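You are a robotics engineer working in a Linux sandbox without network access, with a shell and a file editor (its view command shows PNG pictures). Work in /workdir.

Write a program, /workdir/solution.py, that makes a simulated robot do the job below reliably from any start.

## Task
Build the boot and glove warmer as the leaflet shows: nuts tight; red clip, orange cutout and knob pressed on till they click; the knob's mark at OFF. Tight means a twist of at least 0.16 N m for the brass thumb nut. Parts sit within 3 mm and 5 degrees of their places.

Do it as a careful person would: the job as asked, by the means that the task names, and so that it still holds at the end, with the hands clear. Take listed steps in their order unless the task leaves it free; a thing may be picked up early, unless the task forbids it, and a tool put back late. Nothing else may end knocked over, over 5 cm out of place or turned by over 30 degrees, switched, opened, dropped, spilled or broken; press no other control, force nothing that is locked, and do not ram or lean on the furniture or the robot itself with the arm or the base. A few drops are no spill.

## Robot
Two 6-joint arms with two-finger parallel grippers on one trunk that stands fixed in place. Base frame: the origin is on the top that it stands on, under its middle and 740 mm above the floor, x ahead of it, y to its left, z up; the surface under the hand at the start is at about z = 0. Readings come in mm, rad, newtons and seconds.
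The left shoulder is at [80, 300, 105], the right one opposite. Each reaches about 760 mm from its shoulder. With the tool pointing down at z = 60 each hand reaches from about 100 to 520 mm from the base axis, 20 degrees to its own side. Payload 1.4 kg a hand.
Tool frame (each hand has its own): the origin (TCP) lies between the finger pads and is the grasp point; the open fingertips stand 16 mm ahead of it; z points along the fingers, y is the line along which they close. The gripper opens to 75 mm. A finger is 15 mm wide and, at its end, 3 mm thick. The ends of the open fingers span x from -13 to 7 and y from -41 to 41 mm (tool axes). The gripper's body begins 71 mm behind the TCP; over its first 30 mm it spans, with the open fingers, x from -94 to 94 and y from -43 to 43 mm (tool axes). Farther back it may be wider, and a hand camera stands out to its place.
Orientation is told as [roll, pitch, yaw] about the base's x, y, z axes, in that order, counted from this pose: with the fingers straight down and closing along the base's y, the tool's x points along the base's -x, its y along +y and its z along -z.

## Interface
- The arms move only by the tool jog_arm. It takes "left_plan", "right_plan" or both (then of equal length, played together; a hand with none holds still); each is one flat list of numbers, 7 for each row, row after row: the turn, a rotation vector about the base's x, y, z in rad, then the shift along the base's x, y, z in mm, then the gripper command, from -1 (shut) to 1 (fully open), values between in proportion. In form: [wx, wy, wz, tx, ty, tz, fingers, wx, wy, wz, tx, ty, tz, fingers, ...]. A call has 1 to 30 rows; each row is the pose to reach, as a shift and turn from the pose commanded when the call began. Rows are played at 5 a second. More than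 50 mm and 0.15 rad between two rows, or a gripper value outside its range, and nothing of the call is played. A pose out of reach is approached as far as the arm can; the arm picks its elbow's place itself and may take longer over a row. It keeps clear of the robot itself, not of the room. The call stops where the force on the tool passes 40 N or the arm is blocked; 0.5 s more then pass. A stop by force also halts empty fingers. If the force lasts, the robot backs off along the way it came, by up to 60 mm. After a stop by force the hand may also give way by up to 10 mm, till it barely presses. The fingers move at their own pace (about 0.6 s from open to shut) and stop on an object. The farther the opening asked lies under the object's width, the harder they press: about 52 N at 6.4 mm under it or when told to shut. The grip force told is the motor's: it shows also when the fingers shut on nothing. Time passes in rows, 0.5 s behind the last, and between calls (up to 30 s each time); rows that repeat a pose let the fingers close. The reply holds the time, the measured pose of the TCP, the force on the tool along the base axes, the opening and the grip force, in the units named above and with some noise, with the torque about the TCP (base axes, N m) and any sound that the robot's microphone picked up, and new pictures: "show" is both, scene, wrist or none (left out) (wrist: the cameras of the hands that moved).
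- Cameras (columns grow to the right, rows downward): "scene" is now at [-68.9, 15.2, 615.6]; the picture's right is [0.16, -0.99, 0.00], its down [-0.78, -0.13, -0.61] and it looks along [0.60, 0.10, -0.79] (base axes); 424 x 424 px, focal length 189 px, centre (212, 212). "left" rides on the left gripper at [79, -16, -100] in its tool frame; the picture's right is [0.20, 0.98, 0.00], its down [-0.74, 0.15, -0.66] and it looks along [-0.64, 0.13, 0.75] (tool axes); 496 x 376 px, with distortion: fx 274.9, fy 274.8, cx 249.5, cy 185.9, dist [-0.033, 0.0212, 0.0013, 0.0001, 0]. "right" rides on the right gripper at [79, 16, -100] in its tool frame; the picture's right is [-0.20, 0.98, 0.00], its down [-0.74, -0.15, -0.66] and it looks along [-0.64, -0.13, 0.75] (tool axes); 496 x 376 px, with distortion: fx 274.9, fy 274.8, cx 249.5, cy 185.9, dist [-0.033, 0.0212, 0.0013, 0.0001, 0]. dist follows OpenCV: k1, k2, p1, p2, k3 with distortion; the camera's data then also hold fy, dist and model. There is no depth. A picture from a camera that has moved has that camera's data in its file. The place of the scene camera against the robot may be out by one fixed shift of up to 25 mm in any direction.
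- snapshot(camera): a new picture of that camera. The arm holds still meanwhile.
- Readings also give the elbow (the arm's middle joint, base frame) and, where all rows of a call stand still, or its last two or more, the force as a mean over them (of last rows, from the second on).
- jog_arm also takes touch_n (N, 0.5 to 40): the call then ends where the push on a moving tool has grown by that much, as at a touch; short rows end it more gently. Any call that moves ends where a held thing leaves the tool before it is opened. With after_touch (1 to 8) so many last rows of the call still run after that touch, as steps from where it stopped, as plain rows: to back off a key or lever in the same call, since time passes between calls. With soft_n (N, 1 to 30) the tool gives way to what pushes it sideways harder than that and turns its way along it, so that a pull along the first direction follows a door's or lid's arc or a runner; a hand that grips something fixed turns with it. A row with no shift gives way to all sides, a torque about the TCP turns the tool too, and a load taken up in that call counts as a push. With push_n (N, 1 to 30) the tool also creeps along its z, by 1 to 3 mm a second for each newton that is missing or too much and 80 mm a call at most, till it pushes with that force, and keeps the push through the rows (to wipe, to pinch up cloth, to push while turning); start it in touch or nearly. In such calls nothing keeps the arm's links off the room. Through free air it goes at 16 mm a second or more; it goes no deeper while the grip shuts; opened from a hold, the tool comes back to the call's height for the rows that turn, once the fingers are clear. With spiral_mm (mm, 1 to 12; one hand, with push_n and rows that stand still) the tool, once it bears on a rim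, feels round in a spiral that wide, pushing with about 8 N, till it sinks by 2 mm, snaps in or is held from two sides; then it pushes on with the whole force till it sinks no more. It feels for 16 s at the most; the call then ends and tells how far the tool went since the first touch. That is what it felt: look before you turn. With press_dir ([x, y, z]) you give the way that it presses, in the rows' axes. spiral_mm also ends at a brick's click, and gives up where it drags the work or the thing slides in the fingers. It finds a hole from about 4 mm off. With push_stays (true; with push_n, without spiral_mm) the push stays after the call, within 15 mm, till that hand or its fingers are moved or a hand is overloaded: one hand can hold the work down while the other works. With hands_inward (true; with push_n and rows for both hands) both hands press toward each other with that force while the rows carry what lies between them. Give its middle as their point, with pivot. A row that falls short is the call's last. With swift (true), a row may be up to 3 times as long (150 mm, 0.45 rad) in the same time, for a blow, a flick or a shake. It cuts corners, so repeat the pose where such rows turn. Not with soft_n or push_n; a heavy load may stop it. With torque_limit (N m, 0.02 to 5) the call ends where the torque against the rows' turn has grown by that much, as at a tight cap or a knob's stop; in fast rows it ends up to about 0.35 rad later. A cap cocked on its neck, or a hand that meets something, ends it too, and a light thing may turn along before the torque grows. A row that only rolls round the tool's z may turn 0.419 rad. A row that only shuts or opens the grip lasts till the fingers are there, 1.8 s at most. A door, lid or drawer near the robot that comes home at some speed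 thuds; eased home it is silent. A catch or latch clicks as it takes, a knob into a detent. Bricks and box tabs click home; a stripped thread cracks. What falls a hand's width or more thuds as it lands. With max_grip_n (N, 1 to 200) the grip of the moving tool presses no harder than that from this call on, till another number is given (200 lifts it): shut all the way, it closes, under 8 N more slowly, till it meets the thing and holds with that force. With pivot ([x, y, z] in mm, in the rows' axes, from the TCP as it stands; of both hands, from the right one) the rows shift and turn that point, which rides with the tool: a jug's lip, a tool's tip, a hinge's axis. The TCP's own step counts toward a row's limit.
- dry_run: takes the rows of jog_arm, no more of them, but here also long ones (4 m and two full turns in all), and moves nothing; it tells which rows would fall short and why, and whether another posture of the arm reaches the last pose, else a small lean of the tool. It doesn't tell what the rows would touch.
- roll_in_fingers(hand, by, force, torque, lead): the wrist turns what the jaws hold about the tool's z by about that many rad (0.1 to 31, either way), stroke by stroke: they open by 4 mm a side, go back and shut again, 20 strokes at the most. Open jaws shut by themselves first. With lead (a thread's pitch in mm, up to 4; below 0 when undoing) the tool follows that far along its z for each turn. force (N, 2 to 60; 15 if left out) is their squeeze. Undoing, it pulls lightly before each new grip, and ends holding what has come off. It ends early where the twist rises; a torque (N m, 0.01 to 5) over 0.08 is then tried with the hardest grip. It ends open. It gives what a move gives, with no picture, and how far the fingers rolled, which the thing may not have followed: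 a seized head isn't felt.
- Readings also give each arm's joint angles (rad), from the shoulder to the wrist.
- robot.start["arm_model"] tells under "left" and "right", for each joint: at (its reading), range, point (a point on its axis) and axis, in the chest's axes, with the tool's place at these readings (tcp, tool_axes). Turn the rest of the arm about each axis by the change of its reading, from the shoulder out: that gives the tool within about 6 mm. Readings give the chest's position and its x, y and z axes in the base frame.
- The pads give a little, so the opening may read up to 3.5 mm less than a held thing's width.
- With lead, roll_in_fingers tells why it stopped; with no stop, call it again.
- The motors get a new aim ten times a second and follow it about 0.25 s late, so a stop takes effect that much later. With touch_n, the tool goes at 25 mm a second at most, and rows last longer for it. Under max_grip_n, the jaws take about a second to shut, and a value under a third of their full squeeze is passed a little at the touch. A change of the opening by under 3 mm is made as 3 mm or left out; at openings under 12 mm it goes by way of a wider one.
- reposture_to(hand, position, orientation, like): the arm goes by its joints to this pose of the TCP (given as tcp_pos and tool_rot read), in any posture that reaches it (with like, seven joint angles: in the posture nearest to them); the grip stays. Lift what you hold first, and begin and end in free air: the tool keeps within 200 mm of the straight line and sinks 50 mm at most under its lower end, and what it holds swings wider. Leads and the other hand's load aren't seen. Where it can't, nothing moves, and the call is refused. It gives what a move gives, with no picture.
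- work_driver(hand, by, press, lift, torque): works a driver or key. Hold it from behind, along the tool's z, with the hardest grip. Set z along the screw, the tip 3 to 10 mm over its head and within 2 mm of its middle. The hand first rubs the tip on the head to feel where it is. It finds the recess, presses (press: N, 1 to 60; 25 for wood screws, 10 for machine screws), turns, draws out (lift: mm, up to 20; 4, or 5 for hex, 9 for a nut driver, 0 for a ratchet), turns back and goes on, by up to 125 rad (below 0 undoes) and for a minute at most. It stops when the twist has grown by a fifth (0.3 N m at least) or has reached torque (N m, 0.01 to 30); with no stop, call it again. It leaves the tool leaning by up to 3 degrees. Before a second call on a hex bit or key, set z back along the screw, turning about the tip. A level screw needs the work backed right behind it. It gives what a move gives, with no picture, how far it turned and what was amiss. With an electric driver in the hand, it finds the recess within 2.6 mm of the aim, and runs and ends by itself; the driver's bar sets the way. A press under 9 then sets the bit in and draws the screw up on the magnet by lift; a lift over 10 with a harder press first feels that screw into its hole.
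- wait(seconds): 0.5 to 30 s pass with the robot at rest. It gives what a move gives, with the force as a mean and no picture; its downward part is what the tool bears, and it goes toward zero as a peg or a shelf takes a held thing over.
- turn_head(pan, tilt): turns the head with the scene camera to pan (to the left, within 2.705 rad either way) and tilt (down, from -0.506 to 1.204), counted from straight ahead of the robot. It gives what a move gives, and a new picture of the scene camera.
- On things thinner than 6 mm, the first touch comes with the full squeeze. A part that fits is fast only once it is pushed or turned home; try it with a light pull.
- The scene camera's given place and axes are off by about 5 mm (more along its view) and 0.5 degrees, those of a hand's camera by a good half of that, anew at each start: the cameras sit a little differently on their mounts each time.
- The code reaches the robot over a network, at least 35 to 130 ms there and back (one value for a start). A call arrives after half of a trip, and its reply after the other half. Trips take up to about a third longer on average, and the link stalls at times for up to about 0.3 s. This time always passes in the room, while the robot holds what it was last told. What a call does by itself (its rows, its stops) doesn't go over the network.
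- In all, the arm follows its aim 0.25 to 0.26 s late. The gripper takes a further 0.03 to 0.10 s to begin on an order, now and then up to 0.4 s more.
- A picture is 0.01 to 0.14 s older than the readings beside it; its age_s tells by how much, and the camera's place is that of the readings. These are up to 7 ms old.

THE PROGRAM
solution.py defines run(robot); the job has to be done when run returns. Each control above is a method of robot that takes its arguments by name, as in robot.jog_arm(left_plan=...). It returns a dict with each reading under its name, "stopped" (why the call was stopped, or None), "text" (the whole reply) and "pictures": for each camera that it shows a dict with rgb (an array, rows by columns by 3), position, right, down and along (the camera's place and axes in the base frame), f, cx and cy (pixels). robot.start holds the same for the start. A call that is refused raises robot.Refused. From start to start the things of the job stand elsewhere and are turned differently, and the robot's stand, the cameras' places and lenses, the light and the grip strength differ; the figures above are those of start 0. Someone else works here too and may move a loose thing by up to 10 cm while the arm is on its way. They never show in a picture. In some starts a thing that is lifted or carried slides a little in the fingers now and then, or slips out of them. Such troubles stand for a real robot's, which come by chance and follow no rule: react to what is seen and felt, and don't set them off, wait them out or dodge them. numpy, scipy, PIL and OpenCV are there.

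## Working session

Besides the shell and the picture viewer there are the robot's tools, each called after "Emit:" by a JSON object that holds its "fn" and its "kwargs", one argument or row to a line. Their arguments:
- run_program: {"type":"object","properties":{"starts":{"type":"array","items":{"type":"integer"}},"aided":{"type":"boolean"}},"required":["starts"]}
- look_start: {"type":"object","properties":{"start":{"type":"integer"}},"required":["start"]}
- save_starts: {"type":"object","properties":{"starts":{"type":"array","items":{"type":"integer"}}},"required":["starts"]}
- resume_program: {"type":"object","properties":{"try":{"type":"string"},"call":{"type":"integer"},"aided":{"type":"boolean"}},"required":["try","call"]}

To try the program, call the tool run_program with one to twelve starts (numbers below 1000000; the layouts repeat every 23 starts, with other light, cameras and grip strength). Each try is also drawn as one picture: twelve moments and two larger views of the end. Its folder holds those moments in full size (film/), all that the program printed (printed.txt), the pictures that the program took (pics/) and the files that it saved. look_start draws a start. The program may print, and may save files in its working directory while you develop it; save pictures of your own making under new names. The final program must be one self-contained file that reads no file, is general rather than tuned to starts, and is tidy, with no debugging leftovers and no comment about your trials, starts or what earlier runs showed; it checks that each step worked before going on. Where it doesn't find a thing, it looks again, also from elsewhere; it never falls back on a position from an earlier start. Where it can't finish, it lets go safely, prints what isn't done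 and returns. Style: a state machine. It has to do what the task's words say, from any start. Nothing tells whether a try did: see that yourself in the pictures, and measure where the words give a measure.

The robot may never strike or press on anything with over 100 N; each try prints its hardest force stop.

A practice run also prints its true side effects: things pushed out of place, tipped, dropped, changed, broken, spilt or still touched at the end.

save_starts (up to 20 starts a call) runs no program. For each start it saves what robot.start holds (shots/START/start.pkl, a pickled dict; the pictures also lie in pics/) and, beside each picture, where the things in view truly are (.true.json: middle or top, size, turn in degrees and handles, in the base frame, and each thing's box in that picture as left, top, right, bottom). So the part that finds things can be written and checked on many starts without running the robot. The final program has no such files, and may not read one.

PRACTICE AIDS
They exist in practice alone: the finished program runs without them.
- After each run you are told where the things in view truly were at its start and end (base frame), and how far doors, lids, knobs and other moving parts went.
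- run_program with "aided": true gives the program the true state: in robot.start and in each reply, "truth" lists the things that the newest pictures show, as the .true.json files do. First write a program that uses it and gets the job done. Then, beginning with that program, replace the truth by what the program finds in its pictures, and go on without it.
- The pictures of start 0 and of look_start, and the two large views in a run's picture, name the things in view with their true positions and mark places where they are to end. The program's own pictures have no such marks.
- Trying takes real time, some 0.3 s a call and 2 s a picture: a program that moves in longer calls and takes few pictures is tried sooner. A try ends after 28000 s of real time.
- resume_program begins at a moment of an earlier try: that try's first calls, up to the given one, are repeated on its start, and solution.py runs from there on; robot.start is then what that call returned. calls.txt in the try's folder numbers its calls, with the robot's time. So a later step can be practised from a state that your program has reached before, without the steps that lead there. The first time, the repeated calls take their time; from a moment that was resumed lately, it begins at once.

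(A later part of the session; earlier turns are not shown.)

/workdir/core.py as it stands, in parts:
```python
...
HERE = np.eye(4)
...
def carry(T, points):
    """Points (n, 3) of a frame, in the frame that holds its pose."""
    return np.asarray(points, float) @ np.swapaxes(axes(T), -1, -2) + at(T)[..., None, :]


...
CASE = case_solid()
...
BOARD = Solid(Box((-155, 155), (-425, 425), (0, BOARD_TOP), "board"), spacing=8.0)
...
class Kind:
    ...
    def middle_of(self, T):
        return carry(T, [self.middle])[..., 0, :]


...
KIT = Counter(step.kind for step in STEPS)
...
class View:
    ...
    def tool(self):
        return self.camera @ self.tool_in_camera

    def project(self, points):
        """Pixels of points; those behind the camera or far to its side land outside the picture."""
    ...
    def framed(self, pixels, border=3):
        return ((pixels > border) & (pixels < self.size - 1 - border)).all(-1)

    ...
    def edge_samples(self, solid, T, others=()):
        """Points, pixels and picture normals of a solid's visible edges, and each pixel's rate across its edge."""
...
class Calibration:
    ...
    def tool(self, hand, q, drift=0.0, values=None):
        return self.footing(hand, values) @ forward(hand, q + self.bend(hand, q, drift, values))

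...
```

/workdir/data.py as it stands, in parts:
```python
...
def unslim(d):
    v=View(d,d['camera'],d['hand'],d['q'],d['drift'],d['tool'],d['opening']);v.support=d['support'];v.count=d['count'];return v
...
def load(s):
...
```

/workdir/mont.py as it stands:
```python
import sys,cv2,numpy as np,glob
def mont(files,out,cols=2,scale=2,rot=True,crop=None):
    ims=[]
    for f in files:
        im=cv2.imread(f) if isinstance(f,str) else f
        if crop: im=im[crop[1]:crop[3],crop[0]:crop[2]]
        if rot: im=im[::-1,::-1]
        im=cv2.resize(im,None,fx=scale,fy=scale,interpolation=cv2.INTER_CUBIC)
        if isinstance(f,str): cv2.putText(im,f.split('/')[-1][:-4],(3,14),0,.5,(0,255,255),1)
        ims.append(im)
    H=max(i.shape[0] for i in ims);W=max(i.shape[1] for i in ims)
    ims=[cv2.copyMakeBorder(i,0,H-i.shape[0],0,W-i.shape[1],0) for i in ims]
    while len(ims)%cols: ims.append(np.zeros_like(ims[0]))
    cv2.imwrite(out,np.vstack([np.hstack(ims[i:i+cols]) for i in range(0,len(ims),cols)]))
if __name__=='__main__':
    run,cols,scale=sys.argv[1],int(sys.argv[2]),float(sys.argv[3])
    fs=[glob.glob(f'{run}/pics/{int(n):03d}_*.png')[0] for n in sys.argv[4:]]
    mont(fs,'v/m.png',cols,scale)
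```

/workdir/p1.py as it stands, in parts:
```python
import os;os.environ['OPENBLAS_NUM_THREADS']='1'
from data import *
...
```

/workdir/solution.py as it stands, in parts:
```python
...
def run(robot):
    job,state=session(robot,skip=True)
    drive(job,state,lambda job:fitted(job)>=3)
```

```bash
cd /workdir && cat runs/012_start5/log.txt | cut -c1-200; echo; cat runs/012_start17/log.txt | cut -c1-200
```

```text
  151 == choose call 71
  151 orange cutout left c4.4 w16 t15>15 [  30. -250.    6.]>[54.  5. 12.] hold[ 5. -0. 38.]
  185   [view 74]
  185   pre 0.73 119 [-0.5 -0.5 -0.   0.7  0.6  0.2]
  187   glide miss [-0.1 -0.1 -0.3 -0.7 -1.6 -2.3] [-1.1  1.8  5.6 -9.4 -0.1 -1.4]
  188   glide miss [-0.1 -0.  -0.1 -1.2 -1.4 -0.1] [-1.7 -0.4  0.5 -1.2  1.1  3.1]
  189   closed 15.3 16 [-0.   0.   0.1  0.1 -0.2 -0.1]
  190   [view 79]
  190   hold 0.63 85 [ 1.2 -1.7 -0.2 -0.8 -1.2 -0. ] sight 0.85 29 [-0. -0. -0.  0.  0.  0.]
  190 == deliver call 79
  194   [view 81]
  194   hold 0.69 87 [ 0.8  2.2 -0.3  1.6 -0.3 -1.1] sight 0.69 517 [-0.1 -0.3 -0.1 -0.5 -0.3 -0.1]
  199   [view 84]
  199   hold 0.66 88 [ 0.6 -0.1 -0.2  0.3 -0.2 -0.5] sight 0.66 483 [-0.  -0.2 -0.1 -0.4 -0.2 -0.2]
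  199   hover [-0.6  0.2  0.1 -1.1  0.3 12.9]
  202   [view 86]
  202   hold 0.77 86 [ 0.3 -0.1 -0.1  0.1 -0.  -0.2] sight 0.65 482 [-0.1 -0.1 -0.1 -0.1 -0.1 -0.1]
  202   hover [-0.3  0.2 -0.1 -1.6  0.2 11.6]
  206   seek [ 0.   0.4  0.1 -1.4  0.9  7.3] [ 0.1 -0.6 -0.9]
  206   [view 88]
  206   hold 0.67 68 [ 0.3  1.4 -0.1  1.1 -0.2 -0.8] sight 0.66 465 [ 0.  -0.  -0.2 -0.3 -1.3 -0.1]
  209   push 3 [-0.2  0.8 -0.2 -3.   0.5  2. ] [-1.7  0.1  3.7] []
  212   push 14.0 [-0.4  1.  -0.1 -4.3  0.3  0.3] [-2.9  0.8 13. ] ['heard: snap']
  215   push 28 [-0.2  2.  -0.1 -8.8  0.8 -4.9] [ 0.2  1.  25.4] []
  216   eased [-0.5  0.6  0.  -3.8 -0.1  1.2]
  216   [view 93]
  216   hold 0.53 49 [ 0.   0.6 -0.   0.3  0.  -0.6] sight 0.64 452 [-0.1 -0.1 -0.   0.1 -0.6  0.1]
  216   seen [-0.5  1.2  0.  -4.2 -0.2  1.7]
  219   [view 97]
  219   left 0.79 82 [-0.  -1.3  0.  -0.  -0.2 -0.3]
  219 == choose call 97
  219 fan wheel left c3.9 w56 t15>15 [ 105. -216.    6.]>[ 0. 62. 22.] hold[ 4. -0. 26.]
  224   [view 100]
  224   pre 0.7 289 [-0.4 -0.3  0.   0.  -0.8  0.2]
  225   glide miss [-0.   0.1 -0.4 -0.1 -2.4 -3.4] [-1.   9.3 -4.  -4.4 -1.1 -2.5]
  226   glide miss [ 0.4  0.6 -0.3 -2.7 -1.  -2.2] [-3.2  8.4 -8.2 11.7 -1.  -0.8]
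  228   closed 54.3 56 [ 0.   0.  -0.1 -0.1 -0.3 -0.4]
  229   [view 105]
  229   hold 0.6 268 [-0.1 -0.1  0.   0.5  0.  -0.2] sight 0.98 15 [ 0.  0.  0. -0.  0.  0.]
  229 == deliver call 105
  234   [view 107]
  234   hold 0.6 268 [ 0.1 -0.2 -0.   0.1 -0.1 -0.1] sight 0.77 355 [ 0. -0.  0. -0. -0.  0.]
  238   [view 110]
  238   hold 0.57 268 [ 0.2 -0.  -0.1 -0.1 -0.1  0.1] sight 0.71 379 [ 0.  -0.   0.  -0.1 -0.1  0.1]
  238   hover [-0.1 -0.  -0.2 -1.5  0.9 37.3]
  242   [view 112]
  242   hold 0.59 268 [-0.   0.   0.   0.   0.1 -0.1] sight 0.73 381 [-0.   0.   0.  -0.  -0.   0.1]
  242   hover [ 0.1  0.1 -0.1  0.3  0.3 36.6]
  245   seek [ 0.1  0.1  0.  -1.7  0.6 31. ] [-1.9 -0.1 -1.1]
  245   [view 114]
  245   hold 0.58 268 [ 0.  -0.2 -0.  -0.2  0.   0.1] sight 0.72 371 [ 0.  -0.   0.  -0.1 -0.1  0.1]
  248   push 3 [ 0.   0.1  0.1 -0.4 -0.6 10.1] [-0.2  0.6 -1.4] []
  251   push 4.0 [ 0.1  0.1 -0.1 -0.4 -0.2 -0.1] [-3.   0.6  2.4] []
  254   push 8 [ 0.1  0.2 -0.1 -0.3 -0.1 -0.4] [-1.5 -0.8  7.1] []
  255   eased [ 0.1  0.1 -0.1  0.1 -0.1  0.1]
  255   [view 119]
  255   hold 0.59 262 [-0.2 -0.1  0.1  0.   0.2  0. ] sight 0.64 374 [-0. -0. -0.  0.  0. -0.]
  255   seen [ 0.3  0.2 -0.1 -0.2 -0.1  0. ]
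  259   [view 123]
  259   left 0.65 283 [ 0.9 -0.5 -0.   0.2  0.5 -0.4]
  259 == choose call 123
  259 heater left c4.9 w24 t30>30 [ 110. -280.    6.]>[ 0.  5. 12.] hold[12. -0. 30.]
  263   [view 126]
  263   pre 0.82 86 [ 0.  -0.6  0.1  0.8 -0.8 -0.4]
  265   glide miss [-0.3 -0.2  0.2  1.6  1.1 -2.3] [  1.4  -8.6  25.7 -23.2  -2.5   1.3]
  266   glide miss [ 0.2  0.1  0.   0.6  2.6 -1.1] [ 1.7 -5.6 14.1 -6.2 -0.9 -3.8]
  267   closed 23.4 24 [ 0.1  0.   0.1 -0.9  1.3 -1.8]
  268   [view 131]
  268   hold 0.79 77 [-1.5 -0.4 -0.8 -0.5  1.2 -0.1] sight 0.92 32 [ 0.  0. -0. -0.  0.  0.]
  268 == deliver call 131
  273   [view 133]
  273   hold 0.85 77 [-0.4  1.5 -0.   0.4  0.2 -0.5] sight 0.69 688 [ 0.   0.1 -0.1  0.6  0.4 -0.5]
  277   [view 136]
  277   hold 0.73 78 [ 1.  -0.9 -0.1  1.7 -1.3 -1.3] sight 0.61 623 [-0.   0.1  0.1  0.5  0.8 -0.4]
  277   hover [-0.6 -0.1 -0.3 -4.3 -0.6 18.2]
  280   [view 138]
  280   hold 0.82 80 [ 0.8  0.8  1.3 -1.3  0.   1. ] sight 0.66 628 [ 0.   0.1  0.   0.3  0.2 -0.4]
  280   hover [ 0.   1.3 -1.2 -0.3  0.8 18.6]
  284   seek [ 0.  -0.2  0.1  0.4  1.5 14.6] [-3.2  1.6 -1.3]
  287   seek [ 0.1  0.2 -0.1 -0.2  0.6 11.2] [ 0.4  0.8 -2.4]
  287   [view 141]
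  287   hold 0.86 61 [-0.1 -0.1  0.2 -0.1  0.   0.2] sight 0.6 518 [ 0.1 -0.   0.   0.  -0.3 -0.1]
  290   push 3 [-0.1  0.  -0.4 -0.   0.   0.1] [-1.   0.8  0.6] []
  293   push 4.0 [ 0.1 -0.  -0.4 -0.3 -0.2 -0.1] [ 1.  -0.2  2.7] []
  296   push 8 [-0.1 -0.  -0.5 -0.8 -0.5 -0.6] [ 0.  -0.1  4.5] []
  297   eased [-0.2 -0.2 -0.6  0.  -0.8  0.3]
  297   [view 146]
  297   hold 0.86 29 [ 0.  -0.9  0.1  0.3  0.1  0.1] sight 0.61 400 [-0. -0.  0. -0.  0. -0.]
  297   seen [-0.2 -1.1 -0.6 -0.  -0.6  0. ]
  301   [view 150]
  301   left 0.88 102 [-0.  -0.5 -0.1  0.7 -0.1 -0.7]
  301 == choose call 150
  301 end; cpu 43 real 463

  148 == choose call 70
  148 orange cutout left c4.5 w16 t15>15 [  30. -250.    6.]>[54.  5. 12.] hold[ 5. -0. 38.]
  180   [view 73]
  180   pre 0.78 119 [-0.2 -0.5  0.  -0.4 -0.4  0.2]
  182   glide miss [ 0.  -0.3 -0.3  0.3 -1.3 -2.5] [ -0.6   2.1   6.  -11.7   2.2  -3.4]
  182   glide miss [-0.1 -0.  -0.1 -0.5 -1.6 -1. ] [-1.1  2.3 -0.2 -3.9 -1.1  1. ]
  183   closed 14.4 16 [-0.1 -0.  -0.1  0.2 -0.2 -0.8]
  185   [view 78]
  185   hold 0.68 80 [ 1.  -1.1 -0.2 -0.8 -1.2 -0.1] sight 0.78 40 [ 0.  0. -0.  0.  0. -0.]
  185 == deliver call 78
  189   [view 80]
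  189   hold 0.63 80 [ 0.1 -1.7 -0.  -0.9 -0.1  0.3] sight 0.75 537 [-0.1 -0.3 -0.2 -0.6 -0.1 -0.2]
  193   [view 83]
  193   hold 0.8 82 [ 0.6  2.1 -0.2  2.  -0.2 -1. ] sight 0.74 501 [-0.1 -0.3 -0.1 -0.2  0.3 -0.1]
  193   hover [-0.7  2.2  0.1 -3.6 -0.5 13. ]
  197   [view 85]
  197   hold 0.73 82 [ 0.2  0.6 -0.1  0.8  0.  -0.7] sight 0.74 493 [-0.1 -0.3 -0.2 -0.1  0.2 -0.2]
  197   hover [-0.1  1.   0.1 -2.4  0.1 13.7]
  200   seek [ 0.  -0.7  0.1  2.9  0.9 12.5] [ 0.4 -0.6  2. ]
  203   seek [-0.1 -0.7  0.1  3.1  0.3 12.2] [ 0.3 -0.2  3. ]
  206   seek [-0.1 -1.1  0.   3.1  0.  12.1] [0.  0.4 4.2]
  210   seek [-0.2 -0.9  0.1  3.2 -0.4 12.3] [-1.6  1.8  5.3]
  210   [view 90]
  210   hold 0.82 83 [-0.  -0.9 -0.  -0.1  0.1 -0.3] sight 0.71 478 [-0.1 -0.2 -0.2 -0.3 -0.4  0.2]
  213   push 3 [-0.3 -1.3 -0.6  3.4 -0.7 12.3] [ 0.8 -0.6  9.6] []
  216   push 14.0 [-0.5 -1.3 -0.7  2.2 -0.5 11.5] [-2.6 -0.9 18.8] []
Traceback (most recent call last):
  File "/workdir/harness.py", line 64, in drive
    else: state=state()
                ~~~~~^^
  File "/workdir/core.py", line 1938, in deliver
    self.hands.fit(self.plan)
    ~~~~~~~~~~~~~~^^^^^^^^^^^
  File "/workdir/core.py", line 1813, in fit
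    rig.jog(arm, np.vstack([rows, rows[-1] + shaking(np.r_[np.full(6, 0.02), 0])]))
    ~~~~~~~^^^^^^^^^^^^^^^^^^^^^^^^^^^^^^^^^^^^^^^^^^^^^^^^^^^^^^^^^^^^^^^^^^^^^^^^
  File "/workdir/core.py", line 1612, in jog
    raise Setback(f"the {arm.hand} arm was stopped: {reply['stopped'] or 'out of reach'}")
core.Setback: the left arm was stopped: stopped in row 11 (left hand): the force on the tool passed its limit at 50 N (the readings are from after the stop); the commanded pose is now the measured one
  218 end; cpu 36 real 293
```

```bash
cd /workdir && grep -v '\[view' runs/012_start1/log.txt | cut -c1-200 | head -70
```

```text
  149 == choose call 69
  149 orange cutout right c15.1 w16 t3>0 [  92. -455.    8.]>[  -2. -482.    8.] hold[-24.  -0.  13.]
  184   pre 0.49 120 [-1.2  1.3  2.4 -1.2  0.6 -0.4]
  185   glide miss [ 0.2 -0.1  0.1  1.6  1.6  0.3] [ 0.2  3.5 -7.9  2.1  3.2 -0.9]
  186   glide miss [-0.1 -0.2  0.2  1.   1.   0. ] [ 2.   1.6 -3.1 -0.9 -2.7 -0.7]
  187   closed 14.7 16 [-0.1 -0.1 -0.   0.3 -0.1 -0. ]
  188   hold 0.42 44 [ 0.1 -4.1 -0.1 -0.6 -0.2 -2.1] sight 0.72 37 [-0.  0. -0.  0.  0. -0.]
  188 == deliver call 77
  190   hold 0.49 41 [ 0.1 -1.  -0.4 -0.   0.  -0.5] sight 0.57 34 [-0. -0. -0.  0.  0. -0.]
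  192   down [-0.1 -0.3 -0.   1.5 -0.7 -0.6]
  195   left 0.14 119 [ 0.  -0.  -1.  -2.   0.1 -0.3]
  195 == choose call 84
  195 orange cutout right c9.6 w16 t38>53 [  -5. -482.    8.]>[-190. -210.    0.] hold[19. -0. 29.]
  204   pre 0.21 119 [ 0.  -0.  -1.   0.8 -1.  -0. ]
  205   glide miss [-0.2 -0.4  0.1  1.6  0.1 -0.7] [  1.1   2.2   1.8 -13.7   0.3  -1.6]
  206   closed 14.7 16 [ 0.   0.1 -0.1  0.1  0.2 -0. ]
  207   hold 0.34 88 [ 0.2  2.1 -0.   1.2 -0.4 -1.2] sight 0.83 52 [-0.  -0.  -0.   0.   0.  -0.1]
  207 == deliver call 91
  215   hold 0.38 80 [ 0.1 -1.9 -0.  -0.8 -0.1  1.1] sight 0.55 417 [-0.2 -0.2 -0.1  0.3 -0.3 -0.3]
  216   down [ 0.5 -0.1 -0.  -0.2  1.8  4.2]
  220   left 0.63 119 [-0.  -0.  -0.   0.8 -2.4 -0.1]
  220 == choose call 99
  220 orange cutout left c4.0 w16 t15>15 [-189. -212.   -0.]>[54.  5. 12.] hold[ 5. -0. 38.]
  230   pre 0.73 119 [-3.5 -1.3  0.1 -0.9 -1.9 -0.1]
  232   glide miss [-0.1 -0.1 -0.3 -0.7 -0.3  0.2] [-0.8 -1.9  1.4 -1.2  0.4 -3.3]
  233   closed 14.4 16 [ 0.  -0.1 -0.1 -0.2  0.1 -0. ]
  234   hold 0.65 78 [-0.1 -0.7  0.  -0.9  0.   0.1] sight 0.75 52 [ 0.  -0.  -0.  -0.1  0.   0.1]
  234 == deliver call 107
  240   hold 0.61 78 [-0.   0.4  0.   0.5 -0.1 -0.4] sight 0.69 496 [-0.2 -0.2 -0.1 -0.3 -0.3  0. ]
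  244   hold 0.68 81 [ 0.3  3.  -0.1  2.1 -0.4 -0.9] sight 0.67 465 [-0.1 -0.2 -0.1 -0.1  0.3 -0.5]
  244   hover [-0.2  3.5 -0.2 -3.9 -0.9 12.7]
  248   hold 0.59 81 [-0.   1.   0.   0.7 -0.  -0.1] sight 0.65 459 [-0.  -0.1 -0.1 -0.   0.1 -0. ]
  248   hover [ 0.1  1.3  0.2 -2.6  0.4 12.7]
  251   seek [-0.3 -1.   0.1  3.2 -1.2 10.5] [-2.1 -0.3  0.1]
  254   seek [-0.2 -0.9  0.   3.4 -0.7 10.7] [ 0.7 -1.4  2.9]
  257   seek [-0.3 -0.8 -0.   3.3 -1.  10.6] [-1.1  0.1  2.7]
  261   seek [-0.3 -0.9 -0.   3.1 -1.  10.4] [-1.5 -0.2  3.3]
  261   hold 0.61 77 [-0.7 -4.1  0.2 -2.3  0.6  0.3] sight 0.61 435 [-0.1 -0.1 -0.2  0.3 -0.5  0.5]
  264   push 3 [-0.2 -2.  -0.4  5.4 -2.  10.9] [-0.8 -0.8  8.7] []
  267   push 14.0 [-0.3 -1.8 -0.5  4.7 -1.1  9.4] [-3.2  0.7 16.3] []
  270   push 28 [ 0.2  0.1 -0.3 -2.   0.5  2.1] [-4.8  0.  25.8] []
  271   eased [-0.3 -1.5 -0.4  3.2 -1.2 10.1]
  271   hold 0.64 74 [-0.1 -5.   0.  -2.6  0.1  0.4] sight 0.66 444 [-0.  -0.2 -0.1  0.1  0.1  0.6]
  271   seen [-0.2 -6.5 -0.3  5.8 -1.1 10.5]
  274   left 0.27 81 [-1.3 -0.9  0.1  0.1 -0.8 -1. ]
  274 == choose call 128
  274 fan wheel left c3.8 w56 t15>15 [ 100. -200.    6.]>[ 0. 62. 22.] hold[ 4. -0. 26.]
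  279   pre 0.68 289 [-0.2 -0.1  0.  -0.9  0.1  0.6]
  281   glide miss [ 0.3  0.5 -0.4 -2.3 -1.1 -2.8] [-1.5  7.  -2.6  6.  -1.1 -2.4]
  282   glide miss [-0.1  0.1 -0.4 -0.8 -2.6 -2. ] [-1.7  4.9 -1.  -4.6 -2.7 -1.3]
  283   closed 54.4 56 [-0.1  0.3 -0.1 -0.4 -0.6 -0.4]
  284   hold 0.58 263 [ 0.  -0.   0.1  0.3 -0.5 -0.3] sight 0.96 29 [-0. -0.  0. -0.  0.  0.]
  284 == deliver call 136
  290   hold 0.55 262 [-0.1 -0.4 -0.  -0.3  0.1  0.2] sight 0.76 402 [ 0.   0.1  0.  -0.1 -0.8  0.1]
  294   hold 0.55 261 [-0.1 -0.2  0.  -0.2  0.1  0.1] sight 0.73 407 [ 0.1  0.   0.1 -0.2 -0.3 -0.2]
  294   hover [ 0.4  0.2 -0.  -0.3  0.7 37. ]
  298   hold 0.52 260 [-0.3  1.7  0.1 -0.3  0.1 -0.3] sight 0.74 415 [-0.   0.1  0.  -0.1 -0.2 -0.1]
  298   hover [-1.4  1.1 -0.3 -0.4 -0.4 37.7]
  301   seek [-0.   0.1 -0.  -0.8  0.4 30.8] [ 0.  -0.2 -0.1]
  301   hold 0.51 260 [ 0.2 -0.2 -0.1 -0.5  0.   0.4] sight 0.72 402 [ 0.   0.  -0.  -0.4 -0.9  0.1]
  304   push 3 [-0.1  0.1 -0.1 -0.4  0.5 11.4] [-0.3 -1.  -0.1] []
  307   push 4.0 [-0.1 -0.2 -0.1 -0.2  0.7 -0.2] [ 1.3 -1.1  3.5] []
  310   push 8 [ 0.  -0.2 -0.1 -0.2  0.9 -0.7] [ 0.3 -0.7  6. ] []
  311   eased [ 0.1 -0.4 -0.3  0.2  0.4 -0.1]
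  311   hold 0.51 251 [ 0.4 -0.8 -0.1 -0.8 -0.1  0.6] sight 0.65 386 [-0.  -0.  -0.  -0.  -0.   0.1]
  311   seen [ 0.6 -1.1 -0.3  0.7  1.2 -0.5]
  315   left 0.61 281 [ 1.1 -0.5 -0.   0.   0.5  0. ]
  315 == choose call 154
  315 heater left c4.6 w56 t23>23 [ 108. -257.    6.]>[ 0.  5. 12.] hold[ 9. -0. 42.]
  321   pre 0.68 106 [-0.7  0.3  0.7 -0.9 -0.7 -0.1]
```

```bash
cd /workdir && cat > vw.py <<'E'
"""dev: crops of logged views with overlays.  vw.py run n1 n2 ... [h=half] [raw=1]"""
import os;os.environ['OPENBLAS_NUM_THREADS']='1'
from data import *
from mont import mont
import sys
K={k.name:k for k in KIT}
def getview(run,n):
    d=pickle.load(open(glob.glob(f'/workdir/runs/{run}*/views/{n}.pkl')[0],'rb'));d['rgb']=cv2.imdecode(d['rgb'],1);v=unslim(d);v.d=d
    v.parts=[(K[k],T) for k,T in d['parts']];v.held=None
    if d['held']: i,h=d['held'];v.parts[i]=v.held=(v.parts[i][0],v.tool@h)
    return v
def overlay(v,items,sc):
    im=cv2.resize(v.rgb[...,::-1].copy(),None,fx=sc,fy=sc,interpolation=cv2.INTER_CUBIC)
    for i,(solid,T) in enumerate(items):
        if not v.framed(v.project(carry(T,solid.corners)),-200).any(): continue
        px=v.edge_samples(solid,T,items[:i]+items[i+1:])[1]
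        for x,y in (px+.5)*sc-.5: cv2.circle(im,(int(round(x)),int(round(y))),1 if sc>2 else 0,(0,255,0) if solid is not CASE else (255,0,255),-1)
    return im
def crop(v,items,p,half,size):
    sc=size/2/half;im=overlay(v,items,sc);h=size//2
    c=np.clip(((v.project(np.array(p,float))+.5)*sc),0,v.size*sc).astype(int)+h
    im=cv2.copyMakeBorder(im,h,h,h,h,0);return im[c[1]-h:c[1]+h,c[0]-h:c[0]+h][::-1,::-1].copy()
if __name__=='__main__':
    o=dict(h=50,raw=1,cols=4,size=330,ahead=None);out=[]
    for a in sys.argv[1:]:
        if '=' in a: k,x=a.split('=');o[k]=float(x)
        elif '_' in a: run=a
        else:
            v=getview(run+'/',a) if 0 else getview(run+'/../'+run,a)
            items=[(k.solid,T) for k,T in v.parts]+[(CASE,HERE),(BOARD,HERE)]
            p=v.held[0].middle_of(v.held[1]) if v.held and o['ahead'] is None else carry(v.tool,[[0,0,o['ahead'] or 45]])[0]
            for it in ([[]] if o['raw']>0 else [])+([items] if o['raw']<2 else []):
                im=crop(v,it,p,o['h'],int(o['size']));cv2.putText(im,f'{run[4:]} {a}',(3,14),0,.5,(0,255,255),1);out.append(im)
    mont(out,'v/m.png',int(o['cols']),1,False)
E
sed -i "s#v=getview(run+'/',a) if 0 else getview(run+'/../'+run,a)#v=getview(run,a)#; s#runs/{run}\*/views#runs/{run}/views#" vw.py
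python3 vw.py 012_start17 73 78 80 85 90 012_start5 97 h=45
```

```text
(no output)
```

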